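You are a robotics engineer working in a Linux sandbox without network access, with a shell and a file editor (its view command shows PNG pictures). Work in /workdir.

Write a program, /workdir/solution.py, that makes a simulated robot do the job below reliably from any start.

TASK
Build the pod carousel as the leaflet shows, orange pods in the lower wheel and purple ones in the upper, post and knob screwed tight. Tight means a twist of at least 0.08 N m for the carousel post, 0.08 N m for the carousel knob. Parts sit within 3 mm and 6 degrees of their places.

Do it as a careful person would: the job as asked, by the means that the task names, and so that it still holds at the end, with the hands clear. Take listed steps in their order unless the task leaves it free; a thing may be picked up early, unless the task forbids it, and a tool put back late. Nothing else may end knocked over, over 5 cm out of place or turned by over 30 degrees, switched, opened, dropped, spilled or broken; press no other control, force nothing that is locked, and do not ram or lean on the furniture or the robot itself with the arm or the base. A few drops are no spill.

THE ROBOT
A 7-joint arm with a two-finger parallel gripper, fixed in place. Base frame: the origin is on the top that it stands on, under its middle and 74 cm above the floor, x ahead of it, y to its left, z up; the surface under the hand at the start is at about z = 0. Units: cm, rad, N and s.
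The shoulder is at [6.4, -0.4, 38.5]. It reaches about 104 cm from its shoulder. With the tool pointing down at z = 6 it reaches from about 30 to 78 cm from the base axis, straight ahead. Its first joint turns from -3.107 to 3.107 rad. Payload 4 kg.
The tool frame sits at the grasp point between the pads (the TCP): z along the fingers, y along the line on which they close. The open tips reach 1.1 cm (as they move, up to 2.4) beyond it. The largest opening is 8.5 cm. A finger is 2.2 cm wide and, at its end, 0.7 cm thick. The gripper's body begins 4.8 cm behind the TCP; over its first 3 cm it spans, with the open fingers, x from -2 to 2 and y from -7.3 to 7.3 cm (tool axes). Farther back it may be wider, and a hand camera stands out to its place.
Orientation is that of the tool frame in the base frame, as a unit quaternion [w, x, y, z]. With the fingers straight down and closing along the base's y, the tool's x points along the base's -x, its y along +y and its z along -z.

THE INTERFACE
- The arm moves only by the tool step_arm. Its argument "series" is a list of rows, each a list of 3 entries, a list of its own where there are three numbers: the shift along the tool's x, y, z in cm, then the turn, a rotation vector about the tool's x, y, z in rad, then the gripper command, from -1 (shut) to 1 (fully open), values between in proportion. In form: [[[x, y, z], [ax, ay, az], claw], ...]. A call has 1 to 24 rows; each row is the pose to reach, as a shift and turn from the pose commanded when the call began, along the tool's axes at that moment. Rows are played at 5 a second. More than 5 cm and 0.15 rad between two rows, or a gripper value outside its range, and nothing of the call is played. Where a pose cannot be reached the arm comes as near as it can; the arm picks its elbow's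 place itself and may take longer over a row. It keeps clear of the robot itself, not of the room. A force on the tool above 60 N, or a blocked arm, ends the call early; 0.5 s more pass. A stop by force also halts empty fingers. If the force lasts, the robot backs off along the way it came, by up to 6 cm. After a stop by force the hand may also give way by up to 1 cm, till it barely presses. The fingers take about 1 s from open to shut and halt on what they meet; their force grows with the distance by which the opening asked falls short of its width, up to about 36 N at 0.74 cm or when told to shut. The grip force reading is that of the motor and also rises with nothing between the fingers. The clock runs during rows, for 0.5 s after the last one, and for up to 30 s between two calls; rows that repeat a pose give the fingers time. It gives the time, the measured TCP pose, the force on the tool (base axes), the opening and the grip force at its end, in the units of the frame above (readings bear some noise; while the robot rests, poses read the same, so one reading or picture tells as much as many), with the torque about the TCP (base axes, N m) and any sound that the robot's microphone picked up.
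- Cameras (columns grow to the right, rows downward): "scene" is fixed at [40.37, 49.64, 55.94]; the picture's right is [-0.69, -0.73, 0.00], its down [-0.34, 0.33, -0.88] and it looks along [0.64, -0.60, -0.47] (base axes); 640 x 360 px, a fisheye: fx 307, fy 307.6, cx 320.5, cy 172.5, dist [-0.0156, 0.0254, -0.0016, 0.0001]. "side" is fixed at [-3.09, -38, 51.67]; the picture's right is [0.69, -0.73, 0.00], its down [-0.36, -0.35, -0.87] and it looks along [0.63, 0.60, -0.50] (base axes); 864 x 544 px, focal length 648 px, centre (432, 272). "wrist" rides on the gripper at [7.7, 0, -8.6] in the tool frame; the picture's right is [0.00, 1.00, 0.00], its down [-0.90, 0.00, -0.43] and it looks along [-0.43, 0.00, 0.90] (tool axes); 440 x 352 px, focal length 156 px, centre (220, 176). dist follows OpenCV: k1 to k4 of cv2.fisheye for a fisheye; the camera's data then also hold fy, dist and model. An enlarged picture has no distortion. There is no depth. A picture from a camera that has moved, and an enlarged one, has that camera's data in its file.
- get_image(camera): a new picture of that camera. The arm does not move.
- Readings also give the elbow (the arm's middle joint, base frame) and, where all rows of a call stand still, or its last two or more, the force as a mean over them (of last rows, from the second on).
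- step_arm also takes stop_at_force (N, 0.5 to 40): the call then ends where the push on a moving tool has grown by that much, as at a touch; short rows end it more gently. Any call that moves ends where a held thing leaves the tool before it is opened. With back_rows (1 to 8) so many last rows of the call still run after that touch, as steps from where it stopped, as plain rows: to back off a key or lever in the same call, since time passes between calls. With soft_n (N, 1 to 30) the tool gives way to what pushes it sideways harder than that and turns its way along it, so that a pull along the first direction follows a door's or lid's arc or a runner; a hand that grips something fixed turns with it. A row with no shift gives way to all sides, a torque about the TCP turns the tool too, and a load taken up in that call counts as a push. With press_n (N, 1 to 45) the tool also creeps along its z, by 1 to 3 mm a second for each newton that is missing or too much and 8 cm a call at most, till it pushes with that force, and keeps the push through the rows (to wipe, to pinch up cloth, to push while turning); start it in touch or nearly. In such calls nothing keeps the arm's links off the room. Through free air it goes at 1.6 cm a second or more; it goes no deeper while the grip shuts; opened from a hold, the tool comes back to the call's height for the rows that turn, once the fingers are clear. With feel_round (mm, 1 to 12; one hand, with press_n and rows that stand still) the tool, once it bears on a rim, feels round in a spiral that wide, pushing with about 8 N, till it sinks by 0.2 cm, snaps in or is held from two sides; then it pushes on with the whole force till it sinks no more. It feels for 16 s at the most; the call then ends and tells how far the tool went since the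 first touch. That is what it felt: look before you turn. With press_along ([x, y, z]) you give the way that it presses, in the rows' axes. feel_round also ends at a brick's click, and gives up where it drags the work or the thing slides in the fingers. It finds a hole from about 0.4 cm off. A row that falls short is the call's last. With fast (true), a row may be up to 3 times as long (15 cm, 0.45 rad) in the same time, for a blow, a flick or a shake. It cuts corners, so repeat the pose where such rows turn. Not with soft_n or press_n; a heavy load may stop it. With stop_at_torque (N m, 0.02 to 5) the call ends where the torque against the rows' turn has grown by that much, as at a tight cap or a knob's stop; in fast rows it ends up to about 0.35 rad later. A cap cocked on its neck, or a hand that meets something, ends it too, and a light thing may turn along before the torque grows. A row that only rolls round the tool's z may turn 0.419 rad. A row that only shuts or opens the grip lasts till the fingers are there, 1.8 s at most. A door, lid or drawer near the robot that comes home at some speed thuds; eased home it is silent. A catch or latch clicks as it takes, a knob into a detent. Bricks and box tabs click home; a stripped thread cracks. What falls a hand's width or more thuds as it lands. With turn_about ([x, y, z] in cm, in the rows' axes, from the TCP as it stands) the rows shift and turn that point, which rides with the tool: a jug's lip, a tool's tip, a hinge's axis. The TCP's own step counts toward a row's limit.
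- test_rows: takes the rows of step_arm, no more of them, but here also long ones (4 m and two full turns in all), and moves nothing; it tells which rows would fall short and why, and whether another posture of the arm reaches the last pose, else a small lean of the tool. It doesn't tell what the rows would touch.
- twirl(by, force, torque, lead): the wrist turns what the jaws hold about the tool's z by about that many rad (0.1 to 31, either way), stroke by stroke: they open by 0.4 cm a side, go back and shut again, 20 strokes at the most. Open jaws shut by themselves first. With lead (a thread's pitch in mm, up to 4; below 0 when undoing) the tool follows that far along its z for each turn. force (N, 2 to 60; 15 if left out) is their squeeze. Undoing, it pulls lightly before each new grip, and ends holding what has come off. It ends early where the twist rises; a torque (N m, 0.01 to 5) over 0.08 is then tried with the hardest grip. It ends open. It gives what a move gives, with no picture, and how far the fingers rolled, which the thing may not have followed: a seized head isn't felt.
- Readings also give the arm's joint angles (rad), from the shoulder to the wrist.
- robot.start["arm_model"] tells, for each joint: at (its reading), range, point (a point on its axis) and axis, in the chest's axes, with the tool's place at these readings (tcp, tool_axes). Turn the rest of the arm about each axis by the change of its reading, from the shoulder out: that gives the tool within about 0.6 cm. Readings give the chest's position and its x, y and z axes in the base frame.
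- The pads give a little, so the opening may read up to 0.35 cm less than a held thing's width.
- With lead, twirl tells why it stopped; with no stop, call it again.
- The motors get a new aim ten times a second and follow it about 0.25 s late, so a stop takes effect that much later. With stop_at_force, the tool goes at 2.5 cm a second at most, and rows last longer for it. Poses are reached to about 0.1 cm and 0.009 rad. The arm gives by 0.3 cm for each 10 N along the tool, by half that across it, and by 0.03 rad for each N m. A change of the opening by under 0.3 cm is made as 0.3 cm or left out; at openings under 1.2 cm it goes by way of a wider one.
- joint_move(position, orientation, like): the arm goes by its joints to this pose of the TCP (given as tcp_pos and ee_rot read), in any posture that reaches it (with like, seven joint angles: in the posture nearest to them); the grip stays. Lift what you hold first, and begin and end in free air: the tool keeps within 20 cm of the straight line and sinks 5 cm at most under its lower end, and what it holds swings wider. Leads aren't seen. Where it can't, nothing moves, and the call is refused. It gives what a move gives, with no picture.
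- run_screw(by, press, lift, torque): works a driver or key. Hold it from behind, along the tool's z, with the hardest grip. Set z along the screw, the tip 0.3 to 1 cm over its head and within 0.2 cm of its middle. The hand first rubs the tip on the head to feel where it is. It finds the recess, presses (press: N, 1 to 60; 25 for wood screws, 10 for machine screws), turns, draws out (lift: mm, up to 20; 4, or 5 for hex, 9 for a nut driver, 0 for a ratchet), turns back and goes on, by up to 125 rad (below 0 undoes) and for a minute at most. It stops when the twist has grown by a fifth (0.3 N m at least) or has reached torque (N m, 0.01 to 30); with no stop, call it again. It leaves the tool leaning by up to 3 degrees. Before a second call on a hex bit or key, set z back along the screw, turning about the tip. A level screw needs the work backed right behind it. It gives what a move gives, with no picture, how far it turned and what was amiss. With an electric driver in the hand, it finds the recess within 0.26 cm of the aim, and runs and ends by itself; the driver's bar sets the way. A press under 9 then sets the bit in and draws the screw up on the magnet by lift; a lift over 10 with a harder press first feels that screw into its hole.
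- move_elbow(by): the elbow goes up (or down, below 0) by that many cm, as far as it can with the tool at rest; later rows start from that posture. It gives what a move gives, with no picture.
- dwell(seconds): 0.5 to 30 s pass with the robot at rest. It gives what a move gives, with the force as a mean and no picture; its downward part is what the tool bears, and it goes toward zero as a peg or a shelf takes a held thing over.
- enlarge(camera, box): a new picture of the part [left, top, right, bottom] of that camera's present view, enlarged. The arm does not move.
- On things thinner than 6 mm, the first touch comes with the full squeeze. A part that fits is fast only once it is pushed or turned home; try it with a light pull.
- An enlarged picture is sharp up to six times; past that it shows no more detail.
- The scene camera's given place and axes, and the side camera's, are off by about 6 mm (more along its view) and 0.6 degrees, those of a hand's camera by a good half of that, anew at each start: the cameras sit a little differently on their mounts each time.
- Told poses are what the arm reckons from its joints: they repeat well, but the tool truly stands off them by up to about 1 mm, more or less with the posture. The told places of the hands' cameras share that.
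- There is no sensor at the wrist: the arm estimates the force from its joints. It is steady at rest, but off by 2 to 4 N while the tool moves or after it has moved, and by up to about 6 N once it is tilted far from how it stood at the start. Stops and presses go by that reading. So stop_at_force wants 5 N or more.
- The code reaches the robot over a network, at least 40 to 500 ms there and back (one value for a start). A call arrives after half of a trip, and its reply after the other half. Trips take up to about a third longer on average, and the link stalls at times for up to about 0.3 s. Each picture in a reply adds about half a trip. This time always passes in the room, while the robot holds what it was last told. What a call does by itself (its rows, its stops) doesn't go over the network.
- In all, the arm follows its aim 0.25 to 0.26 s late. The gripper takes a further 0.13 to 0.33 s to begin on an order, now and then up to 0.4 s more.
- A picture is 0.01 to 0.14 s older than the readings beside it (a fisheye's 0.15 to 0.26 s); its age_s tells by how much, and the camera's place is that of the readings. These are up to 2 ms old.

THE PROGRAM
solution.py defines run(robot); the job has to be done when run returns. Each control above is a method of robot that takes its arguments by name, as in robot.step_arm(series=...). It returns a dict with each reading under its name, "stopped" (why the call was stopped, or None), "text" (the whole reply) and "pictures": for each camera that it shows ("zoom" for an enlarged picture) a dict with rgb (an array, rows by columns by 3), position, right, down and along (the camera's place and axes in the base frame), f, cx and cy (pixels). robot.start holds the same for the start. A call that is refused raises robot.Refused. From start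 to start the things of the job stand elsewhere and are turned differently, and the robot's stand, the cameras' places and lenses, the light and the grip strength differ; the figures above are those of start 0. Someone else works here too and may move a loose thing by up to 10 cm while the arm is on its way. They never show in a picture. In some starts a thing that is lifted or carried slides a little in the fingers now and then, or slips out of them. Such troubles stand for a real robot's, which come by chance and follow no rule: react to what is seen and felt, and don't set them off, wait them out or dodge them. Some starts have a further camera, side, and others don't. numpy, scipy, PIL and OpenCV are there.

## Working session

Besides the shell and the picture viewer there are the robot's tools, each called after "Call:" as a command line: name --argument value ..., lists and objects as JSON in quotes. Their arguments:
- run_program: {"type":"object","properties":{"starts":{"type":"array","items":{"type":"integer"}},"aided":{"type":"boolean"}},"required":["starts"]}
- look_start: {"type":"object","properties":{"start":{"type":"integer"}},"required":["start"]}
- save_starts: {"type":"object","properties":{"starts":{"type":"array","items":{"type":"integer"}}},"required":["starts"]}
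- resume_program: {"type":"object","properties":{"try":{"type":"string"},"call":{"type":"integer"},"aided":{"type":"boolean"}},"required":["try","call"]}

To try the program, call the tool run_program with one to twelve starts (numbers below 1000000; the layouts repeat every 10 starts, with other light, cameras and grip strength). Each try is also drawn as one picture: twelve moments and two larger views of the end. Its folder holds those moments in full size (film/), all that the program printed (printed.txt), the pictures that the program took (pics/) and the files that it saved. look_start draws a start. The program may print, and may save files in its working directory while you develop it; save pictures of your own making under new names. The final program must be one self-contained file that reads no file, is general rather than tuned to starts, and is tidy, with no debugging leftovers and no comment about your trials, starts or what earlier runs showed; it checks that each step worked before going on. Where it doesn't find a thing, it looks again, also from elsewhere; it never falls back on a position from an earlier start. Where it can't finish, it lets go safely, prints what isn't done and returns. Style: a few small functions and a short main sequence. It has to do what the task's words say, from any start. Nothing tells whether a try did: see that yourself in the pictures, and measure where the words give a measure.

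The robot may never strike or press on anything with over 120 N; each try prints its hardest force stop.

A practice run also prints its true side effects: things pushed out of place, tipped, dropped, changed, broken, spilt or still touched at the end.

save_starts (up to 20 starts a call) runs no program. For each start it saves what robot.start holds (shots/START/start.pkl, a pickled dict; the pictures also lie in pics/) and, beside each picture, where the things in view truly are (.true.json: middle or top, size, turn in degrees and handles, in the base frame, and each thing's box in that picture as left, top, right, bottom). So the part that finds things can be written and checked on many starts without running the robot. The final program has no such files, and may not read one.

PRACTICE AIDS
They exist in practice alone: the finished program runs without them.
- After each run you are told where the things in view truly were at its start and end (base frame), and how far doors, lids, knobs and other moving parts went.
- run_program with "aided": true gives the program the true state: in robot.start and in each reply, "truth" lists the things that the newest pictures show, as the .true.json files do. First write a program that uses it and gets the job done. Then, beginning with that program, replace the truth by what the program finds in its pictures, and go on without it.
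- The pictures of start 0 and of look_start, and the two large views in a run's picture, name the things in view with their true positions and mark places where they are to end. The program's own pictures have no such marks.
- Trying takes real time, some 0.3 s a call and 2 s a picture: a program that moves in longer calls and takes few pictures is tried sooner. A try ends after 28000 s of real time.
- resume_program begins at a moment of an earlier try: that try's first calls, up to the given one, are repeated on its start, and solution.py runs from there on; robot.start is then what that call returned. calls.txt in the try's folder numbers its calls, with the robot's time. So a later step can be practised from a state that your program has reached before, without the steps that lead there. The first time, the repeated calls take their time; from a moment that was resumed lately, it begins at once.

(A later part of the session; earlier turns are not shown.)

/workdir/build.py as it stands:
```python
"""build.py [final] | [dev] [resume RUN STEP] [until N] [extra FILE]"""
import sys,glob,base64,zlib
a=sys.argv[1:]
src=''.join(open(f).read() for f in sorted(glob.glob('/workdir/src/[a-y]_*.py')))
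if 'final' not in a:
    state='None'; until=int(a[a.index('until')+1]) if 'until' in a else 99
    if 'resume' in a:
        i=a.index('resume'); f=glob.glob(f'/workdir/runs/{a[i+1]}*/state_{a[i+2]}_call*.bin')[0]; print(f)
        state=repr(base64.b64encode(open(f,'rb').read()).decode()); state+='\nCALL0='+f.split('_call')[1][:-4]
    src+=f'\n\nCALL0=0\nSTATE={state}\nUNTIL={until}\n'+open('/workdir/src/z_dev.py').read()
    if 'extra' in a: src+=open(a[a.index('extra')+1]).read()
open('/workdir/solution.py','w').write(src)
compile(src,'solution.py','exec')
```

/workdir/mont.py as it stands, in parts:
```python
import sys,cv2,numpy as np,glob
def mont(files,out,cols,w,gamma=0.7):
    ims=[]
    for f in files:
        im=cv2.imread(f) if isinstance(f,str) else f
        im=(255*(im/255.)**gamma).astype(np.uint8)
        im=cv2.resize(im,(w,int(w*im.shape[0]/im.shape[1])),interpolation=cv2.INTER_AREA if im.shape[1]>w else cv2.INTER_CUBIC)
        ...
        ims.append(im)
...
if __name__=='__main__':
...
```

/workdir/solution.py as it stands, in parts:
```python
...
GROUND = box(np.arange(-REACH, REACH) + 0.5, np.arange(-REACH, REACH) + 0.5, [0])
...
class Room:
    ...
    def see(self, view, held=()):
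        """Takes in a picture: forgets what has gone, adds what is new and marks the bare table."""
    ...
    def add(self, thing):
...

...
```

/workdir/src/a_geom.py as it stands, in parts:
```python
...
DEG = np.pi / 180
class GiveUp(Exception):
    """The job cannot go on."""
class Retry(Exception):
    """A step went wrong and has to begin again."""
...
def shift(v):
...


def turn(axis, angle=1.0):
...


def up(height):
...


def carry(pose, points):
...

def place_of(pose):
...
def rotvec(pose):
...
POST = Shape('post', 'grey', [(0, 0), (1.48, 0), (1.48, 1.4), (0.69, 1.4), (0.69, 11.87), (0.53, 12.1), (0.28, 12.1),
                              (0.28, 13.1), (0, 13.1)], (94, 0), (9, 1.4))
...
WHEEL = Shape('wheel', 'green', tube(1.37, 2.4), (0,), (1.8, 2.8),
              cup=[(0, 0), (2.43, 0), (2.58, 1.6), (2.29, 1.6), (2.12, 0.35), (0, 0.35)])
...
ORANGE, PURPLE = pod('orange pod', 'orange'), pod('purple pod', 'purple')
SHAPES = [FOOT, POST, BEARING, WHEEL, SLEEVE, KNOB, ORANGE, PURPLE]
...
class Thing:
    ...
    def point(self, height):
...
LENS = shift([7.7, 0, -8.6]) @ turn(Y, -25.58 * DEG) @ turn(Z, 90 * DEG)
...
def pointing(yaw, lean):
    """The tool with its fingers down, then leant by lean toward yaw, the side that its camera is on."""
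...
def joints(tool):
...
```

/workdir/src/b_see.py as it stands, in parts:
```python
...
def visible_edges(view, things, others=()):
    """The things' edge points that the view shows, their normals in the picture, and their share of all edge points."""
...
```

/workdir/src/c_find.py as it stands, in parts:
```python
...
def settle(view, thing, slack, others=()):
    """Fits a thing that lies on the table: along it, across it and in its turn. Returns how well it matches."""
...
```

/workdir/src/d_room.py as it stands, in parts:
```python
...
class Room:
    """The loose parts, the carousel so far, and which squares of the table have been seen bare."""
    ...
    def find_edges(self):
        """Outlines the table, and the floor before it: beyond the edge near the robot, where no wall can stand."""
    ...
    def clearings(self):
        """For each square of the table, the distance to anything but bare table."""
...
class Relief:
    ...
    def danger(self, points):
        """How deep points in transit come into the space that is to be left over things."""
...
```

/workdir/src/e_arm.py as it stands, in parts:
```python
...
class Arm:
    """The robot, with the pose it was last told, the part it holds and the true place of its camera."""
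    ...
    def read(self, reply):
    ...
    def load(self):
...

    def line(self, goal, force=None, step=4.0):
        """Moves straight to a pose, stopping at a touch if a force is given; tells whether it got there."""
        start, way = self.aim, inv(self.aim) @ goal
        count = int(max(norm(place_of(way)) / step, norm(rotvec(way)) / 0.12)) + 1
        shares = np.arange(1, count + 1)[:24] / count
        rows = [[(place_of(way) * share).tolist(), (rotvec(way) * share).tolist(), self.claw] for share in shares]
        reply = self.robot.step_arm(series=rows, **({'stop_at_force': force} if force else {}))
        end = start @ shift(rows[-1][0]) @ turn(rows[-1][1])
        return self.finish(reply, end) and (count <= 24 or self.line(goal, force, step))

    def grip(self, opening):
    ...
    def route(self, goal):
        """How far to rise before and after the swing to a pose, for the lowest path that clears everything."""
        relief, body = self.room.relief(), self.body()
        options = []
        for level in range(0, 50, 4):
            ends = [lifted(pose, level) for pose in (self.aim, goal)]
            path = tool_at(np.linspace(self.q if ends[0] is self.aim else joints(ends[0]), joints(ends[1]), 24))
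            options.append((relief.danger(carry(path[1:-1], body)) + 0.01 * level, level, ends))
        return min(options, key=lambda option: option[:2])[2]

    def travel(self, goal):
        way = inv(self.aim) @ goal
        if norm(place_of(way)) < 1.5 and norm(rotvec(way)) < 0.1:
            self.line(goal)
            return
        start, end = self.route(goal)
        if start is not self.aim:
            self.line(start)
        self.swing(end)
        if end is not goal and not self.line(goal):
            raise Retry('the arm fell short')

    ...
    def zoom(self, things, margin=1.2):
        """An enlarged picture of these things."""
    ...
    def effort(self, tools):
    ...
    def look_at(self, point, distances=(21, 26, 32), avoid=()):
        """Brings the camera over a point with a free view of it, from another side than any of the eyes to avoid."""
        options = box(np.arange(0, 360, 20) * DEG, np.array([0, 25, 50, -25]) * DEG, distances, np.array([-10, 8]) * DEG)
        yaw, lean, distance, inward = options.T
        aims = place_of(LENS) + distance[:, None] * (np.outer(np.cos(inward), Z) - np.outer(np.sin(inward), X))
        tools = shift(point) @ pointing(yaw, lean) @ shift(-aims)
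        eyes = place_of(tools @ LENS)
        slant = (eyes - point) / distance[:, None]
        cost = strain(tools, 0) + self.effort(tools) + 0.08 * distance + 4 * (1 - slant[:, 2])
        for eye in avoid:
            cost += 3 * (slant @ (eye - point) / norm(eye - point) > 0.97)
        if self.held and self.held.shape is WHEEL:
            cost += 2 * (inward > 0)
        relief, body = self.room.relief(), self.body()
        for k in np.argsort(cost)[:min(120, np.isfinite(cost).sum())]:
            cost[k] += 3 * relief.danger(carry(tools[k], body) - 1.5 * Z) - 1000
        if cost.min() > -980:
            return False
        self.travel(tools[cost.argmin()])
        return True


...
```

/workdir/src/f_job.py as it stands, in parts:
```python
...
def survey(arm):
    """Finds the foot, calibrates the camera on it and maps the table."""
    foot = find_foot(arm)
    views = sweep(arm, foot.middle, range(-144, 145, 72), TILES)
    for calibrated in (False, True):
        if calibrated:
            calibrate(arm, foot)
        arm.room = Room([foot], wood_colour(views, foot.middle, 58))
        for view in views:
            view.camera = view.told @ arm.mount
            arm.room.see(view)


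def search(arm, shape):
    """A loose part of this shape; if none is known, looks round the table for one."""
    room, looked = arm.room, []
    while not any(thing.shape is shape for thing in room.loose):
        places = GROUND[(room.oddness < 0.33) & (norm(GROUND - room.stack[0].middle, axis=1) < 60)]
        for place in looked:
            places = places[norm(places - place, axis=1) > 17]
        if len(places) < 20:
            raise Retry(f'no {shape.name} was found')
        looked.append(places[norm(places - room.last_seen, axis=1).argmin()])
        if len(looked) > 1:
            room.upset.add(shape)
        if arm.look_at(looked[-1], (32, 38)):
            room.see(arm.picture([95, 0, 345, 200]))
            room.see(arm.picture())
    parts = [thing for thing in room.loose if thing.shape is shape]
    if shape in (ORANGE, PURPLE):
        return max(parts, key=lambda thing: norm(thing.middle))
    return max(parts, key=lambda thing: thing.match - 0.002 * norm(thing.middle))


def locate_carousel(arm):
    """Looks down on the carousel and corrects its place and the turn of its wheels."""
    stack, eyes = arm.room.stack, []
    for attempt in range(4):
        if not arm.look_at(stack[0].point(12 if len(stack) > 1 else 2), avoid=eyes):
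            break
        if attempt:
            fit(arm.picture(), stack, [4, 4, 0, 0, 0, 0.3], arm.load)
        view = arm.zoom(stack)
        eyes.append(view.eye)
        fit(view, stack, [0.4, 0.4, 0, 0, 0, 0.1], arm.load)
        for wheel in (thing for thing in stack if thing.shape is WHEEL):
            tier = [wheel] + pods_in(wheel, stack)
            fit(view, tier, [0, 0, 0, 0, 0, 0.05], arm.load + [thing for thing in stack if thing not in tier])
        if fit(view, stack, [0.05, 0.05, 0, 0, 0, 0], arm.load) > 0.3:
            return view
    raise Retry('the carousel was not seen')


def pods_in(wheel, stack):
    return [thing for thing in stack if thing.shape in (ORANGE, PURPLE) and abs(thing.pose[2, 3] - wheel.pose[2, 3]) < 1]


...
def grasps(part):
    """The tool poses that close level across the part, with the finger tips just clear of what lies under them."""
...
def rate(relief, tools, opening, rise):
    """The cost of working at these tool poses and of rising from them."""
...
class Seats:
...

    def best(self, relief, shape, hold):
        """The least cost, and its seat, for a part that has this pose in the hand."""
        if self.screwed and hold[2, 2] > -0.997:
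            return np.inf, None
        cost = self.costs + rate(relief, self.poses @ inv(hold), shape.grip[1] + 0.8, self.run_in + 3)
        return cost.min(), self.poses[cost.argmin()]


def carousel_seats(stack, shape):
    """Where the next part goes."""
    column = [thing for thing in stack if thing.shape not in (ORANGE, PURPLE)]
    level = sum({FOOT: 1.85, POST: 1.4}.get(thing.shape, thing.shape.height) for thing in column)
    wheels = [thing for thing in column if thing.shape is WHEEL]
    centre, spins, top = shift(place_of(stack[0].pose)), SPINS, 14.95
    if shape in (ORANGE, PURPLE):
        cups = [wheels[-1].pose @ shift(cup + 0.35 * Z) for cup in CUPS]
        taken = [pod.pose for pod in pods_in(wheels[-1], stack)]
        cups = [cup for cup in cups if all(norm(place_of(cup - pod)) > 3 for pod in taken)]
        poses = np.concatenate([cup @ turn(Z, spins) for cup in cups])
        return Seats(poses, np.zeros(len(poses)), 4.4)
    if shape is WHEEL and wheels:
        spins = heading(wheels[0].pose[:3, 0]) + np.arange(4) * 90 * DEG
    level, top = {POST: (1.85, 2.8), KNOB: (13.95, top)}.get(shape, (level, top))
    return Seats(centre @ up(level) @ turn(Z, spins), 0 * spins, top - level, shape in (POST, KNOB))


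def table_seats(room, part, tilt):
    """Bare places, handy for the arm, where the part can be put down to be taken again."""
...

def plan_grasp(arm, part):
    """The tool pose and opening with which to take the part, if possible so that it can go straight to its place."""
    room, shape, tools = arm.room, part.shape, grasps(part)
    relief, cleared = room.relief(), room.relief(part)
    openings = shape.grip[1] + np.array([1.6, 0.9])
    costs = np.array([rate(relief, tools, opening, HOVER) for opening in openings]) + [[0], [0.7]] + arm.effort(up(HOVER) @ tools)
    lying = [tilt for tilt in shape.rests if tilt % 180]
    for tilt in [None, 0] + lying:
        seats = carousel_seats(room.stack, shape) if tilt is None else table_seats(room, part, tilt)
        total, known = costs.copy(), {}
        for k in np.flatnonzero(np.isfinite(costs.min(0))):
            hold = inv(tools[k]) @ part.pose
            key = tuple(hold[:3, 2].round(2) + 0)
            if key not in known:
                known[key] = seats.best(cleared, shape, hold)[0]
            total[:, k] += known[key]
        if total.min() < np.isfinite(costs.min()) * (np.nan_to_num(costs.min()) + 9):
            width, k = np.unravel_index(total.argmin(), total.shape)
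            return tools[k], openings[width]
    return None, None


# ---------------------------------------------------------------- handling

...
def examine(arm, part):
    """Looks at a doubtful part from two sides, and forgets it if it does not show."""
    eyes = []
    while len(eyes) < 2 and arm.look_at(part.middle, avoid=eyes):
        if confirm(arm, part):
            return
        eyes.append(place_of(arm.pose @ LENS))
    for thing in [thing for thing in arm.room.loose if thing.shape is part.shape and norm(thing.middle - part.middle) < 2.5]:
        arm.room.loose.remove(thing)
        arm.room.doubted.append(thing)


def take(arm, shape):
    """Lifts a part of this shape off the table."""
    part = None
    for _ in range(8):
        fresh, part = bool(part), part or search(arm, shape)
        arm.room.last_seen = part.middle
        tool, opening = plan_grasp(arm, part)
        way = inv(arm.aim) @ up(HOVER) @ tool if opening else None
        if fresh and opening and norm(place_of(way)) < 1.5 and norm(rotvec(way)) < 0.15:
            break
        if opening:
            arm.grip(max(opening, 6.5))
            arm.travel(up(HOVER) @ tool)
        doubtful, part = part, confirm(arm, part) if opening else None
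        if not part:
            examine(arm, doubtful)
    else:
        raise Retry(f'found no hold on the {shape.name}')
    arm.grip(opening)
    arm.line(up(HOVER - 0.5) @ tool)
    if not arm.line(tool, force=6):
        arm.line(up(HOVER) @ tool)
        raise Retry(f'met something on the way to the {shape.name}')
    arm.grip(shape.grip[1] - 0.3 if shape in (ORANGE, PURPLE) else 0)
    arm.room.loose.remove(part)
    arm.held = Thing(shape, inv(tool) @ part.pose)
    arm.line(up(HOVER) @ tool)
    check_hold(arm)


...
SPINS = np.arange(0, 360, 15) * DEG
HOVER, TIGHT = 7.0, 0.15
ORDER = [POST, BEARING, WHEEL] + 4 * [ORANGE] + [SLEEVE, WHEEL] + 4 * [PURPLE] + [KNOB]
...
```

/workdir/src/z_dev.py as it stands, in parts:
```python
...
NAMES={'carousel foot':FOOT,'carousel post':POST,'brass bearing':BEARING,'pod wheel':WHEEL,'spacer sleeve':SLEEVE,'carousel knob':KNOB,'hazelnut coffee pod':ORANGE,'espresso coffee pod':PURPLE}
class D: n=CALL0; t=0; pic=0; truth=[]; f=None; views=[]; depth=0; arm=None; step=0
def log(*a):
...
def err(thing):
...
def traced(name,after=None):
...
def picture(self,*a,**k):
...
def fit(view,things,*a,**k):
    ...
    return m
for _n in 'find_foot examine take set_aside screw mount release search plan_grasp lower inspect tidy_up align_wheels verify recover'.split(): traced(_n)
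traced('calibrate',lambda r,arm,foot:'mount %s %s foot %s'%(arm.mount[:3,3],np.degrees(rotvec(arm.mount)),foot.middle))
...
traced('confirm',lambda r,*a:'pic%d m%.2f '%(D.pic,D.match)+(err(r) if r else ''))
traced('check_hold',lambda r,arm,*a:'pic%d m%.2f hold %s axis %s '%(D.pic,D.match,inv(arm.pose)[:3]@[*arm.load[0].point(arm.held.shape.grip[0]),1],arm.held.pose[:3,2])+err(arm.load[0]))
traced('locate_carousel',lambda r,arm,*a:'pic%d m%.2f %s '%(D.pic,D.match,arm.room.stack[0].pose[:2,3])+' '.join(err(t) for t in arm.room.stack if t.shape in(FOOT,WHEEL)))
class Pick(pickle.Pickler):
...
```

View /workdir/tmp/a.png

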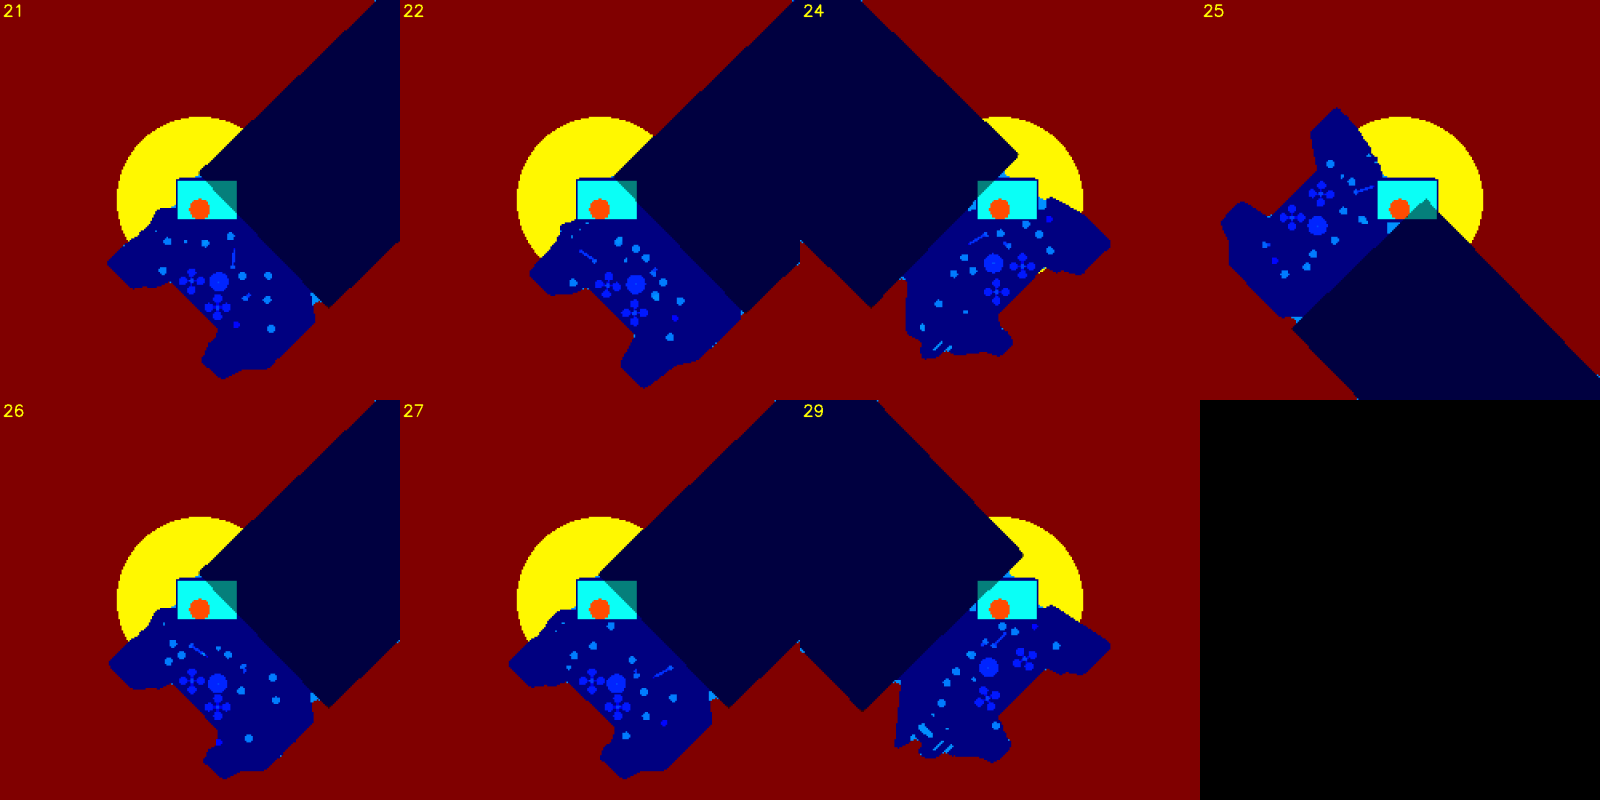

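```bash
cd /workdir && python - <<'EOF'
p='/workdir/src/f_job.py'; s=open(p).read()
s=s.replace("""            arm.room.see(view)


def search""","""            arm.room.see(view)
        arm.room.find_edges()


def search""")
s=s.replace("""        places = GROUND[(room.oddness < 0.33) & (norm(GROUND - room.stack[0].middle, axis=1) < 60)]
""","""        places = GROUND[(room.clearings() > 4) & (norm(GROUND - room.stack[0].middle, axis=1) < 55)]
""")
a=s.index("def locate_carousel"); b=s.index("def pods_in")
s=s[:a]+'''def sight_carousel(arm, slack):
    """Corrects the carousel's place and the turn of its wheels from where the hand is; tells whether it was seen."""
    stack = [Thing(thing.shape, thing.pose) for thing in arm.room.stack]
    if slack > 1:
        fit(arm.picture(), stack, [slack, slack, 0, 0, 0, 0.3], arm.load)
    view = arm.zoom(stack)
    fit(view, stack, [0.3, 0.3, 0, 0, 0, 0.05], arm.load)
    for wheel in (thing for thing in stack if thing.shape is WHEEL):
        tier = [wheel] + pods_in(wheel, stack)
        others = arm.load + [thing for thing in stack if thing not in tier]
        if visible_edges(view, tier, others)[2] > 0.3:
            fit(view, tier, [0, 0, 0, 0, 0, 0.05], others)
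    if fit(view, stack, [0.05, 0.05, 0, 0, 0, 0], arm.load) < 0.3:
        return False
    arm.room.stack[:] = stack
    return True


def locate_carousel(arm):
    """Goes to look down on the carousel, from one side after another until it is seen."""
    stack, eyes = arm.room.stack, []
    while len(eyes) < 4 and arm.look_at(stack[0].point(12 if len(stack) > 1 else 2), avoid=eyes):
        if sight_carousel(arm, 4 if eyes else 0):
            return
        eyes.append(place_of(arm.pose @ LENS))
    raise Retry('the carousel was not seen')


'''+s[b:]
a=s.index("    def best(self, relief"); b=s.index("def carousel_seats")
s=s[:a]+'''    def best(self, relief, shape, hold, effort=None):
        """The least cost, and its seat, for a part that has this pose in the hand."""
        if self.screwed and hold[2, 2] > -0.997:
            return np.inf, None
        tools = self.poses @ inv(hold)
        cost = self.costs + rate(relief, tools, shape.grip[1] + 0.8, self.run_in + 3)
        if effort:
            cost += effort(up(self.run_in + CLEAR) @ tools)
        return cost.min(), self.poses[cost.argmin()]


'''+s[b:]
a=s.index("def plan_grasp"); b=s.index("# ---------------------------------------------------------------- handling")
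s=s[:a]+'''def ways_on(room, part):
    """Where a part can go once it is held, each with the cost of the detour: to its place, or to be taken afresh."""
    yield 0, carousel_seats(room.stack, part.shape)
    yield 8, table_seats(room, part, 0)
    for tilt in part.shape.rests:
        if tilt % 180:
            yield 18, table_seats(room, part, tilt)


def plan_grasp(arm, part):
    """The tool pose and opening with which to take the part, if possible so that it can go straight to its place."""
    room, shape, tools = arm.room, part.shape, grasps(part)
    relief, cleared = room.relief(), room.relief(part)
    openings = shape.grip[1] + np.array([1.6, 0.9])
    costs = np.array([rate(relief, tools, opening, HOVER) for opening in openings]) + [[0], [0.7]]
    costs += arm.effort(up(HOVER) @ tools)
    total = np.full(costs.shape, np.inf)
    for detour, seats in ways_on(room, part):
        known = {}
        for k in np.flatnonzero(costs.min(0) + detour < total.min()):
            hold = inv(tools[k]) @ part.pose
            key = tuple(hold[:3, 2].round(2) + 0)
            if key not in known:
                known[key] = seats.best(cleared, shape, hold)[0]
            total[:, k] = np.minimum(total[:, k], costs[:, k] + detour + known[key])
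        if total.min() < costs.min() + detour + 8:
            break
    width, k = np.unravel_index(total.argmin(), total.shape)
    return (tools[k], openings[width]) if total.min() < 40 else (None, None)


'''+s[b:]
a=s.index("def take(arm"); b=s.index("TILES = ")
s=s[:a]+'''def approach(arm, shape):
    """Brings the hand over a part of this shape; returns the part, just seen, and the tool pose and opening to take it."""
    part, seen = None, False
    for _ in range(8):
        part = part or search(arm, shape)
        arm.room.last_seen = part.middle
        tool, opening = plan_grasp(arm, part)
        if opening and seen and arm.near(up(HOVER) @ tool):
            return part, tool, opening
        if opening:
            arm.grip(max(opening, 6.5))
            arm.travel(up(HOVER) @ tool)
        seen = opening and confirm(arm, part)
        part = seen or examine(arm, part)
    raise Retry(f'found no hold on the {shape.name}')


def take(arm, shape):
    """Lifts a part of this shape off the table."""
    part, tool, opening = approach(arm, shape)
    arm.line(up(HOVER - 0.5) @ tool, opening=opening)
    if arm.line(tool, force=6):
        arm.grip(shape.grip[1] - 0.3 if shape in (ORANGE, PURPLE) else 0)
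    if not -0.45 < arm.opening - shape.grip[1] < 0.2 or arm.aim is not tool:
        arm.grip(opening)
        arm.line(up(HOVER) @ tool)
        raise Retry(f'the {shape.name} was not where it had been seen')
    arm.room.loose.remove(part)
    arm.held = Thing(shape, inv(arm.pose) @ part.pose)
    measure_hold(arm)
    arm.line(up(LIFT) @ tool)


def measure_hold(arm):
    """Measures where the part has come to sit in the fingers, while it still rests on the table."""
    seen, view = arm.load[0], arm.zoom(arm.load, 1.5)
    if settle(view, seen, 0.06) > 0.3:
        arm.held.pose = inv(arm.pose) @ seen.pose


def check_hold(arm):
    """Looks whether the part has slid in the fingers."""
    arm.zoom(arm.load, 1.5)


def bring(arm, seats):
    """Carries the held part over the best of the seats; returns that, and whether the part was there already."""
    cost, seat = seats.best(arm.room.relief(), arm.held.shape, arm.held.pose, arm.effort)
    if not np.isfinite(cost):
        raise Retry(f'no way to put the {arm.held.shape.name} down')
    goal = up(seats.run_in + CLEAR) @ seat @ inv(arm.held.pose)
    there = arm.near(goal)
    arm.travel(goal)
    return seat, there


def lower(arm, seat, gap):
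    """Lowers the held part gently until it is gap over its seat or touches; returns the height that is left."""
    arm.line(up(gap) @ seat @ inv(arm.held.pose), force=6, step=0.3)
    return arm.load[0].pose[2, 3] - seat[2, 3]


def release(arm, rise):
    shape, arm.held = arm.held.shape, None
    arm.grip(shape.grip[1] + 0.8)
    arm.line(up(rise) @ arm.aim)


def set_aside(arm, seats):
    """Puts the held part down on the table."""
    for attempt in range(4):
        seat, there = bring(arm, seats)
        if attempt and there:
            break
        check_hold(arm)
    part = Thing(arm.held.shape, seat, 0.5)
    lower(arm, seat, -0.03)
    release(arm, HOVER)
    arm.room.upset.add(part.shape)
    arm.room.loose.append(part)


def screw(arm):
    """Turns the held part down its thread until it is tight."""
    shape, arm.held = arm.held.shape, None
    for _ in range(4):
        reply = arm.read(arm.robot.twirl(by=31, force=20, torque=TIGHT, lead=1.25 if shape is POST else 1.0))
        if 'rose' in reply['text']:
            break
    arm.aim = arm.pose
    arm.grip(shape.grip[1] + 1.6)
    arm.line(up(HOVER) @ arm.aim)


def mount(arm):
    """Puts the held part in its place on the carousel."""
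    shape, stack, sighted = arm.held.shape, arm.room.stack, False
    for _ in range(9):
        seats = carousel_seats(stack, shape)
        seat, there = bring(arm, seats)
        if sighted and there:
            left = lower(arm, seat, 0.15 if shape in (ORANGE, PURPLE) else 0.2 if seats.screwed else -0.03)
            if left < (0.8 if seats.screwed else 0.35):
                break
            arm.line(up(seats.run_in + CLEAR - left) @ arm.aim)
        check_hold(arm)
        sighted = sight_carousel(arm, 0)
        if not sighted:
            locate_carousel(arm)
    else:
        raise Retry(f'the {shape.name} did not go into place')
    if seats.screwed:
        screw(arm)
    else:
        release(arm, max(seats.run_in + CLEAR, 5))
    stack.append(Thing(shape, seat))
    locate_carousel(arm)


def install(arm, shape):
    """Fetches a part and mounts it, taking it afresh where the first hold does not suit."""
    count = len(arm.room.stack)
    for _ in range(8):
        try:
            if not arm.held:
                take(arm, shape)
            relief = arm.room.relief()
            detour, seats = min(ways_on(arm.room, arm.load[0]),
                                key=lambda way: way[0] + way[1].best(relief, shape, arm.held.pose)[0])
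            set_aside(arm, seats) if detour else mount(arm)
        except Retry as trouble:
            print('again:', trouble)
        if len(arm.room.stack) > count:
            return
    raise GiveUp(f'the {shape.name} could not be mounted')


'''+s[b:]
s=s.replace("HOVER, TIGHT = 7.0, 0.15","HOVER, LIFT, CLEAR, TIGHT = 7.0, 3.0, 1.5, 0.15")
s=s.replace('''        if confirm(arm, part):
            return
        eyes.append''','''        if seen := confirm(arm, part):
            return seen
        eyes.append''')
open(p,'w').write(s)

p='/workdir/src/e_arm.py'; s=open(p).read()
s=s.replace('''    def line(self, goal, force=None, step=4.0):
        """Moves straight to a pose, stopping at a touch if a force is given; tells whether it got there."""
''','''    def near(self, goal):
        way = inv(self.aim) @ goal
        return norm(place_of(way)) < 1.2 and norm(rotvec(way)) < 0.15

    def line(self, goal, force=None, step=3.0, opening=None):
        """Moves straight to a pose, stopping at a touch if a force is given; tells whether it got there."""
        if opening:
            self.grip(opening)
''')
s=s.replace('''        end = start @ shift(rows[-1][0]) @ turn(rows[-1][1])
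''','''        end = goal if count <= 24 else start @ shift(rows[-1][0]) @ turn(rows[-1][1])
''')
s=s.replace('''        way = inv(self.aim) @ goal
        if norm(place_of(way)) < 1.5 and norm(rotvec(way)) < 0.1:
            self.line(goal)
''','''        if self.near(goal):
            self.line(goal)
''')
s=s.replace("for level in range(0, 50, 4):","for level in range(0, 50, 3):")
s=s.replace("""            cost[k] += 3 * relief.danger(carry(tools[k], body) - 1.5 * Z) - 1000
        if cost.min() > -980:""","""            cost[k] -= 1000 * (relief.danger(carry(tools[k], body) - 1.5 * Z) == 0)
        if cost.min() > 0:""")
open(p,'w').write(s)
EOF
cat > tmp/aid.py <<'EOF'

# ---- truth-aided overrides
def nearest(thing):
    c=[t for t in D.truth if NAMES.get(t['name']) is thing.shape]
    t=min(c,key=lambda t:norm(thing.middle-t['centre'])) if c else None
    return t if t and norm(thing.middle-t['centre'])<3 else None
_confirm=confirm
def confirm(arm,part):
    r=_confirm(arm,part); t=nearest(r or part)
    if t and not r:
        r=part
        if part not in arm.room.loose: arm.room.loose=[o for o in arm.room.loose if norm(o.middle-part.middle)>2]+[part]
    if t and norm(r.middle-t['centre'])>0.15: log('AID confirm',err(r)); r.pose=shift((t['centre']-r.middle)*[1,1,0])@r.pose
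    return r
def aid_hold(arm):
    th=arm.load[0]; t=nearest(th)
    if not t: return
    tilt=np.degrees(np.arccos(th.pose[2,2].clip(-1,1)))
    if norm(th.middle-t['centre'])>0.17 or abs(tilt-t.get('tilt',0))>2.5:
        log('AID hold',err(th)); side=arm.pose[:3,1]; best=[]
        for a in np.arange(-40,40.1,.5):
            P=shift(t['centre'])@turn(side,a*DEG)@shift(-th.middle)@th.pose
            best.append((abs(np.degrees(np.arccos(P[2,2].clip(-1,1)))-t.get('tilt',0))+.02*abs(a)+2*abs((inv(arm.pose)@P)[:3]@[0,0,th.shape.grip[0],1]-arm.held.pose[:3]@[0,0,th.shape.grip[0],1]).max(),a,P))
        arm.held.pose=inv(arm.pose)@min(best,key=lambda b:b[:2])[2]
_ch,_mh=check_hold,measure_hold
def check_hold(arm): _ch(arm); aid_hold(arm)
def measure_hold(arm): _mh(arm); aid_hold(arm)
EOF
python - <<'EOF'
p='/workdir/src/z_dev.py'; s=open(p).read()
s=s.replace("traced('check_hold',lambda","for _n in('check_hold','measure_hold'): traced(_n,lambda")
s=s.replace("traced('locate_carousel',lambda","traced('sight_carousel',lambda")
s=s.replace("'find_foot examine","'locate_carousel bring find_foot examine")
open(p,'w').write(s)
EOF
cat > tmp/t11.py <<'EOF'
exec(open('dv.py').read())
RM=pickle.load(open('tmp/rooms.pkl','rb')); BY={s.name:s for s in SHAPES}
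for s in map(int,sys.argv[1:]):
    th=[Thing(BY[n],p,m) for n,p,m in RM[s][0]]; r=Room(th[:1],None); r.loose=th[1:]; r.oddness=RM[s][1]; r.find_edges()
    arm=Arm.__new__(Arm); arm.room=r; arm.held=None; arm.q=joints(shift(th[0].point(25))@pointing(0,0)); t0=time.time(); out=[]
    for sh in ORDER:
        for n in range(4):
            part=search(arm,sh); tool,op=plan_grasp(arm,part)
            if op is None: out.append(f'{sh.name[:4]} NOGRASP'); r.loose.remove(part); r.stack.append(Thing(sh,carousel_seats(r.stack,sh).poses[0])); break
            c0=rate(r.relief(),tool[None],op,HOVER)[0]; r.loose.remove(part); hold=inv(tool)@part.pose; rel=r.relief()
            d,seats=min(ways_on(r,part),key=lambda w:w[0]+w[1].best(rel,sh,hold)[0]); c,seat=seats.best(rel,sh,hold)
            out.append('%s%s r%d l%d %.1f/%.1f'%(sh.name[:2],'*'*(d//8),norm(part.middle),np.degrees(np.arctan2(tool[2,0],-tool[2,2])).round(),c0,c))
            (r.loose if d else r.stack).append(Thing(sh,seat,.5))
            if not d: break
    print(s,round(time.time()-t0),'|'.join(out))
EOF
python tmp/t11.py 21 22 24 25 26 27 29
```

```text
21 2 po* r42 l30 1.5/1.4|po r43 l0 1.3/-0.0|be r81 l30 0.7/0.7|wh r51 l-30 1.0/1.0|or r92 l30 0.9/0.2|or r75 l10 0.5/0.0|or r63 l0 0.5/0.0|or r54 l10 0.5/0.0|sl r27 l-30 1.0/1.0|wh r68 l20 0.6/0.6|pu r50 l20 0.6/0.1|pu r33 l-20 0.8/0.3|pu r29 l-20 1.1/0.3|pu r27 l-30 1.3/0.5|kn* r67 l-20 0.8/0.8|kn r63 l0 0.5/-0.0
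22 2 po* r35 l-40 10.9/1.0|po r56 l0 0.5/-0.0|be r87 l30 0.7/0.7|wh r53 l30 1.2/0.7|or r96 l40 1.5/0.4|or r80 l10 0.5/0.0|or r69 l0 1.2/0.0|or r65 l0 0.5/0.0|sl r41 l-30 1.0/1.0|wh r74 l20 0.6/0.6|pu r54 l30 0.7/0.2|pu r46 l-10 0.6/0.1|pu r38 l-20 0.8/0.3|pu r28 l-30 1.5/0.5|kn* r56 l0 2.0/1.2|kn r58 l0 0.5/-0.0
24 2 po* r28 l-30 1.0/1.3|po r56 l0 0.5/0.9|be r33 l-30 1.0/1.0|wh r43 l-30 1.0/1.0|or r44 l-10 0.6/0.1|or r32 l-20 0.8/0.3|or r22 l-40 1.2/1.0|or r21 l-40 1.2/1.1|sl r73 l-10 0.6/0.6|wh r57 l-20 0.8/0.8|pu r75 l10 0.5/0.0|pu r54 l10 0.5/0.0|pu r47 l-10 0.6/0.1|pu r42 l-10 0.8/0.1|kn* r28 l-30 2.5/1.0|kn r55 l0 0.6/0.0
25 3 po** r23 l-20 1.5/1.4|po* r43 l-10 2.4/2.4|po r53 l0 0.5/0.0|be r86 l40 0.9/0.4|wh r49 l-30 1.0/1.1|or r85 l30 0.8/0.2|or r71 l10 0.5/0.0|or r63 l0 0.5/0.0|or r47 l-10 0.6/0.1|sl r38 l-10 0.6/0.6|wh r68 l20 0.6/0.6|pu r48 l10 0.5/0.0|pu r35 l-20 0.8/0.3|pu r32 l-20 0.8/0.3|pu r26 l-30 1.4/0.5|kn** r87 l30 1.2/0.7|kn* r60 l-10 0.7/1.0|kn r60 l0 0.5/0.0
26 2 po* r31 l-30 2.0/1.4|po r52 l0 0.5/-0.0|bear NOGRASP|wh r51 l-30 1.0/1.0|or r91 l30 0.7/0.2|or r79 l10 0.5/0.0|or r66 l0 0.5/0.0|or r62 l-10 0.6/0.1|sl r32 l-30 1.0/1.0|wh r68 l20 0.6/0.6|pu r43 l-10 0.7/0.1|pu r38 l-20 0.8/0.3|pu r36 l-20 0.8/0.3|pu r32 l-20 0.9/0.3|kn* r51 l0 1.4/1.4|kn r58 l0 0.5/-0.0
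27 2 po* r60 l-30 1.0/0.9|po r60 l0 0.5/-0.0|be r86 l30 0.7/0.7|wh r51 l-30 1.0/1.0|or r86 l40 0.9/0.4|or r78 l10 0.5/0.0|or r76 l10 0.5/0.0|or r63 l0 0.5/0.0|sl r46 l10 1.1/0.5|wh r67 l30 0.7/0.7|pu r42 l-10 0.8/0.1|pu r38 l-20 0.8/0.3|pu r29 l-30 1.0/0.5|pu r18 l-40 1.2/1.0|kn** r51 l60 3.7/0.9|kn* r62 l0 0.5/1.2|kn r62 l0 0.5/-0.0
29 2 po** r24 l-30 1.4/2.0|po* r44 l-30 1.0/1.0|po r54 l0 0.5/0.6|be r27 l-40 1.2/0.7|wh r62 l-40 1.2/1.2|or r45 l-10 0.6/0.1|or r38 l-20 1.2/0.3|or r22 l-30 1.2/0.5|or r16 l-40 1.5/1.2|sl r52 l-30 1.0/1.0|wh r40 l-20 0.8/0.8|pu r78 l40 10.5/0.4|pu r74 l10 0.5/0.0|pu r61 l0 0.5/0.0|pu r52 l10 0.5/0.0|knob NOGRASP
```

```bash
cd /workdir && python build.py dev extra tmp/aid.py
```

```text
(no output)
```

Call:
run_program --starts '[31,24]' --aided true

```text
start 31: the program ran to its end; ended at 1033 s after 445 calls; force stops 0; side effects: none; picture: runs/010_start31/film.png
truly, at the start (base frame, cm): carousel foot middle [51.3, 12.0, 1.4], turned -141.0 degrees; brass bearing middle [78.1, 23.1, 0.6], turned -4.0 degrees; spacer sleeve middle [26.1, -8.9, 2.2], turned -101.0 degrees; pod wheel middle [67.2, 11.3, 1.2], turned -90.0 degrees; hazelnut coffee pod middle [80.3, 44.6, 2.2], turned -35.0 degrees; hazelnut coffee pod middle [47.6, 26.4, 2.2], turned -31.0 degrees; hazelnut coffee pod middle [47.4, 42.7, 2.2], turned -48.0 degrees; hazelnut coffee pod middle [62.1, 42.2, 2.2], turned 44.0 degrees; pod wheel middle [50.9, -4.9, 1.2], turned -90.0 degrees; espresso coffee pod middle [22.8, 19.1, 2.2], turned 87.0 degrees; espresso coffee pod middle [27.1, 3.2, 2.2], turned -122.0 degrees; espresso coffee pod middle [44.5, -23.1, 2.2], turned 160.0 degrees; espresso coffee pod middle [26.2, -20.2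, 2.2], turned 141.0 degrees; carousel post middle [36.3, 21.4, 1.1], turned 175.0 degrees; carousel knob middle [60.5, 29.4, 1.5], turned 136.0 degrees; carousel leaflet middle [72.5, -10.3, 13.3], turned -135.0 degrees
truly, at the end (base frame, cm): carousel foot middle [51.4, 11.7, 1.4], turned -150.0 degrees; brass bearing middle [51.4, 11.7, 3.8], turned -44.0 degrees; spacer sleeve middle [51.4, 11.7, 9.0], turned 12.0 degrees; pod wheel middle [51.3, 11.7, 12.4], turned -10.0 degrees; hazelnut coffee pod middle [52.2, 17.0, 7.0], turned -165.0 degrees; hazelnut coffee pod middle [46.0, 12.5, 7.0], turned -6.0 degrees; hazelnut coffee pod middle [50.4, 6.1, 7.0], turned -139.0 degrees; hazelnut coffee pod middle [56.7, 10.9, 7.0], turned 106.0 degrees; pod wheel middle [51.3, 11.7, 5.6], turned -99.0 degrees; espresso coffee pod middle [52.3, 17.1, 13.8], turned 136.0 degrees; espresso coffee pod middle [56.8, 10.6, 13.8], turned 138.0 degrees; espresso coffee pod middle [50.4, 6.2, 13.8], turned 177.0 degrees; espresso coffee pod middle [46.0, 12.6, 13.8], turned 101.0 degrees; carousel post middle [51.4, 11.7, 8.4], turned -121.0 degrees; carousel knob middle [51.4, 11.7, 16.3], turned 94.0 degrees; carousel leaflet middle [72.5, -10.3, 13.3], turned -135.0 degrees
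calls 445 pics 128 time 1032.8 cpu 40

start 24: the program ran to its end; ended at 1210 s after 567 calls; force stops 0; side effects: none; picture: runs/010_start24/film.png
truly, at the start (base frame, cm): carousel foot middle [39.7, -3.9, 1.4], turned -42.0 degrees; brass bearing middle [12.6, 30.9, 0.6], turned 110.0 degrees; spacer sleeve middle [70.3, -21.2, 2.2], turned -7.0 degrees; pod wheel middle [41.7, 14.1, 1.2], turned 0.0 degrees; hazelnut coffee pod middle [21.6, 0.7, 2.2], turned 99.0 degrees; hazelnut coffee pod middle [15.9, 16.4, 2.2], turned -19.0 degrees; hazelnut coffee pod middle [32.4, 31.2, 2.2], turned 163.0 degrees; hazelnut coffee pod middle [22.3, 24.5, 2.2], turned 41.0 degrees; pod wheel middle [58.0, -2.1, 1.2], turned 0.0 degrees; espresso coffee pod middle [65.1, -38.3, 2.2], turned -39.0 degrees; espresso coffee pod middle [44.4, -16.6, 2.2], turned -157.0 degrees; espresso coffee pod middle [46.2, -28.9, 2.2], turned 22.0 degrees; espresso coffee pod middle [36.2, -22.1, 2.2], turned 82.0 degrees; carousel post middle [24.5, -14.0, 1.1], turned -59.0 degrees; carousel knob middle [28.4, 4.6, 1.5], turned -121.0 degrees; thumb nut middle [71.4, -41.7, 0.7], turned 135.0 degrees
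truly, at the end (base frame, cm): carousel foot middle [39.3, -4.1, 1.4], turned -57.0 degrees; brass bearing middle [39.3, -4.1, 3.8], turned 85.0 degrees; spacer sleeve middle [39.3, -4.2, 9.0], turned -86.0 degrees; pod wheel middle [39.3, -4.2, 12.4], turned 18.0 degrees; hazelnut coffee pod middle [34.1, -5.6, 7.0], turned -34.0 degrees; hazelnut coffee pod middle [37.9, 1.1, 7.0], turned 2.0 degrees; hazelnut coffee pod middle [44.4, -2.8, 7.0], turned 139.0 degrees; hazelnut coffee pod middle [40.5, -9.4, 7.0], turned -55.0 degrees; pod wheel middle [39.3, -4.1, 5.6], turned 14.0 degrees; espresso coffee pod middle [41.0, -9.2, 13.8], turned -75.0 degrees; espresso coffee pod middle [34.0, -5.8, 13.8], turned -136.0 degrees; espresso coffee pod middle [48.2, -34.3, 2.2], turned 16.0 degrees; espresso coffee pod middle [37.6, 1.1, 13.8], turned 47.0 degrees; carousel post middle [39.3, -4.1, 8.4], turned 125.0 degrees; carousel knob middle [39.3, -4.1, 16.3], turned -177.0 degrees; carousel leaflet middle [63.9, 20.0, 13.3], turned -44.0 degrees
again: the sleeve left the fingers
calls 567 pics 162 time 1210.1 cpu 47
```

```bash
cd /workdir && ls -la --time-style=full-iso runs/010_start31 runs/010_start24 | awk '{print $7,$9}' | grep -v '^ ' | head -50 | tr '\n' ' '; echo; grep -E 'AID|!!|=====|lower|twirl|left the' runs/010_start24/trace.txt | cut -c1-250
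```

```text
18:39:00.519921177 . 17:34:57.695780725 .. 00:00:00.000000000 calls.txt 18:39:00.471921175 film 00:00:00.000000000 film.png 18:38:01.453560855 pics 18:38:01.739919029 printed.txt 17:34:57.699992564 solution.py 18:08:31.939854344 state_10_call384.bin 18:10:18.951858255 state_11_call409.bin 18:11:44.651861388 state_12_call431.bin 18:13:28.123865169 state_13_call453.bin 18:14:56.615868404 state_14_call475.bin 17:38:18.343788059 state_1_call52.bin 17:46:11.483805352 state_2_call100.bin 17:48:20.547810069 state_3_call129.bin 17:50:14.587814237 state_4_call151.bin 17:52:06.351818322 state_5_call175.bin 17:54:06.663822719 state_6_call202.bin 17:55:43.091826243 state_7_call228.bin 17:57:14.643829589 state_8_call251.bin 18:06:55.635850824 state_9_call364.bin 18:38:01.739919029 trace.txt 18:38:01.763919030 views.pkl 18:29:32.291900409 . 17:34:57.695780725 .. 00:00:00.000000000 calls.txt 18:29:32.111900402 film 00:00:00.000000000 film.png 18:28:18.611052695 pics 18:28:18.835897724 printed.txt 17:34:55.489430846 solution.py 18:01:17.379838461 state_10_call301.bin 18:03:35.235843500 state_11_call329.bin 18:05:37.419847966 state_12_call353.bin 18:07:04.691851155 state_13_call373.bin 18:08:52.507855096 state_14_call398.bin 17:39:02.471789671 state_1_call64.bin 17:46:31.691806090 state_2_call112.bin 17:48:46.719811025 state_3_call144.bin 17:51:01.159815939 state_4_call171.bin 17:52:41.907819621 state_5_call193.bin 17:54:08.903822801 state_6_call214.bin 17:55:39.063826096 state_7_call235.bin 17:56:58.831829012 state_8_call256.bin 17:58:58.007833367 state_9_call277.bin 18:28:18.835897724 trace.txt 18:28:18.843897725 views.pkl 
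52 104  ======== install 1 post cpu 13
62 127   AID hold err[-0.32  0.52  0.02] tilt 94/94
70 142   lower [ 55.5 -19.5   0. ] yaw120 lean180 -0.03
71 146   = lower 0.09 
92 183   lower [39.55 -3.95  1.85] yaw-120 lean180 0.20
93 185   = lower 0.45 
94 248    . twirl by=31 force=20 torque=0.15 lead=1.25 p [39.65 -3.91 12.3 ] F [-0.2 -1.5  0.8] o 2.2 g 0.0 
95 301    . twirl by=31 force=20 torque=0.15 lead=1.25 p [39.62 -4.   12.12] F [-1.3  1.2  0. ] o 2.2 g 0.0 the twist at the wrist rose to the torque asked for
100 308  ======== install 2 bearing cpu 15
115 329   AID hold err[-0.34 -0.11  0.  ] tilt 0/0
123 342   lower [39.67 -4.    3.25] yaw-90 lean180 -0.03
125 352   = lower -0.03 
129 358  ======== install 3 wheel cpu 16
139 372   AID hold err[-0.2   0.16  0.  ] tilt 0/0 yaw 89/0
145 379   lower [39.64 -4.    4.45] yaw-150 lean180 -0.03
147 389   = lower -0.02 
151 394  ======== install 4 orange pod cpu 17
158 406   AID confirm err[-0.28  0.34 -0.  ] tilt 0/0
170 426   lower [44.25 -1.29  4.8 ] yaw90 lean-180 0.15
171 431   = lower 0.13 
175 436  ======== install 5 orange pod cpu 19
180 442   AID confirm err[-0.41  0.33 -0.  ] tilt 0/0
197 468   lower [42.43 -8.73  4.8 ] yaw45 lean180 0.15
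198 472   = lower 0.13 
202 477  ======== install 6 orange pod cpu 21
206 482   AID confirm err[-0.49 -0.25 -0.  ] tilt 0/0
217 495   AID hold err[-0.18 -0.13  0.  ] tilt 0/0
222 501   lower [36.82  0.57  4.8 ] yaw45 lean180 0.15
223 506   = lower 0.15 
228 511  ======== install 7 orange pod cpu 22
232 516   AID confirm err[-0.53 -0.05  0.  ] tilt 0/0
243 532   AID hold err[-0.17  0.04  0.  ] tilt 0/0
245 533   lower [35.01 -6.9   4.8 ] yaw75 lean-180 0.15
246 538   = lower 0.15 
251 543  ======== install 8 sleeve cpu 24
263 564    . joint  p [ 50.36 -11.47  18.88] F [0.8 1.1 0.2] o 0.0 g 24.3 the held thing left the tool; the commanded pose is now the measured one
263 564   !! bring Retry the sleeve left the fingers
263 564  !! mount Retry the sleeve left the fingers
275 583   AID hold err[-0.23 -0.05  0.  ] tilt 90/90
280 588   lower [54.92 -7.82  1.3 ] yaw49 lean-90 -0.03
281 593   = lower -0.05 
303 629   lower [ 61.5 -15.5   0. ] yaw120 lean180 -0.03
304 633   = lower -0.00 
328 674   AID hold err[-0.05  0.25 -0.01] tilt 0/0
330 675   lower [39.7  -3.64  6.85] yaw149 lean180 -0.03
331 678   = lower 6.98 
338 683   lower [39.62 -4.    6.85] yaw135 lean180 -0.03
339 686   = lower 6.73 
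343 689   lower [39.6  -3.99  6.85] yaw135 lean180 -0.03
344 694   = lower 3.22 
348 697   lower [39.54 -4.02  6.85] yaw135 lean180 -0.03
349 700   = lower 6.85 
358 708   lower [39.53 -4.02  6.85] yaw-135 lean180 -0.03
360 716   = lower -0.02 
364 720  ======== install 9 wheel cpu 32
377 739   AID hold err[-0.17 -0.02  0.04] tilt 0/0 yaw 27/27
379 741   lower [39.51 -4.06 11.25] yaw-153 lean180 -0.03
380 745   = lower 0.01 
384 749  ======== install 10 purple pod cpu 34
389 755   AID confirm err[-0.23 -0.09  0.  ] tilt 0/0
404 777   lower [42.23 -8.74 11.6 ] yaw90 lean-180 0.15
405 782   = lower 0.12 
409 786  ======== install 11 purple pod cpu 36
414 791   AID confirm err[-0.2  -0.04 -0.  ] tilt 0/0
421 802    . step_  p [ 46.34 -28.77  21.3 ] F [-1.1 -0.5  0.6] o 4.56 g 0.1 stopped in row 6: the held thing left the tool; the commanded pose is now the measured one
426 807   lower [44.27 -1.3  11.6 ] yaw90 lean-180 0.15
427 812   = lower 0.16 
431 816  ======== install 12 purple pod cpu 37
436 825   AID confirm err[-0.11 -0.28  0.  ] tilt 0/0
441 833   AID hold err[ 0.07 -0.2   0.  ] tilt 0/0
448 841   lower [34.72 -6.74 11.6 ] yaw-74 lean180 0.15
449 846   = lower 0.13 
453 851  ======== install 13 purple pod cpu 39
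458 856   AID confirm err[-0.16  0.02 -0.  ] tilt 0/0
470 873   lower [36.78  0.68 11.6 ] yaw-134 lean180 0.15
471 878   = lower 0.16 
475 882  ======== install 14 knob cpu 40
492 908   AID confirm err[-0.15 -0.09  0.01] tilt 78/78
503 926   AID hold err[-0.04 -0.31  0.01] tilt 78/78
511 942   AID hold err[-0.06 -0.08  0.  ] tilt 0/3
512 944   lower [32.5 31.5  0. ] yaw-90 lean180 -0.03
513 948   = lower 0.08 
528 974   AID hold err[-0.02 -0.18 -0.  ] tilt 0/0
532 978   lower [32.5 31.5  0. ] yaw-90 lean180 -0.03
533 982   = lower 0.02 
539 987   AID confirm err[-0.11 -0.15 -0.  ] tilt 0/0
543 991   AID confirm err[-0.12 -0.17 -0.  ] tilt 0/0
548 1000   AID hold err[-0.09 -0.17 -0.  ] tilt 0/0
556 1013   lower [39.48 -4.01 13.95] yaw-165 lean180 0.20
557 1016   = lower 0.55 
558 1082    . twirl by=31 force=20 torque=0.15 lead=1.0 p [39.19 -4.11 19.25] F [ 0.5 -1.2 -0.3] o 4.87 g 0.0 
559 1146    . twirl by=31 force=20 torque=0.15 lead=1.0 p [39.17 -4.03 19.15] F [-0.1 -1.3  2.4] o 4.87 g 0.1 
560 1202    . twirl by=31 force=20 torque=0.15 lead=1.0 p [39.29 -4.14 19.1 ] F [ 0.  -0.9 -1. ] o 4.93 g 0.0 the twist at the wrist rose to the torque asked for
```

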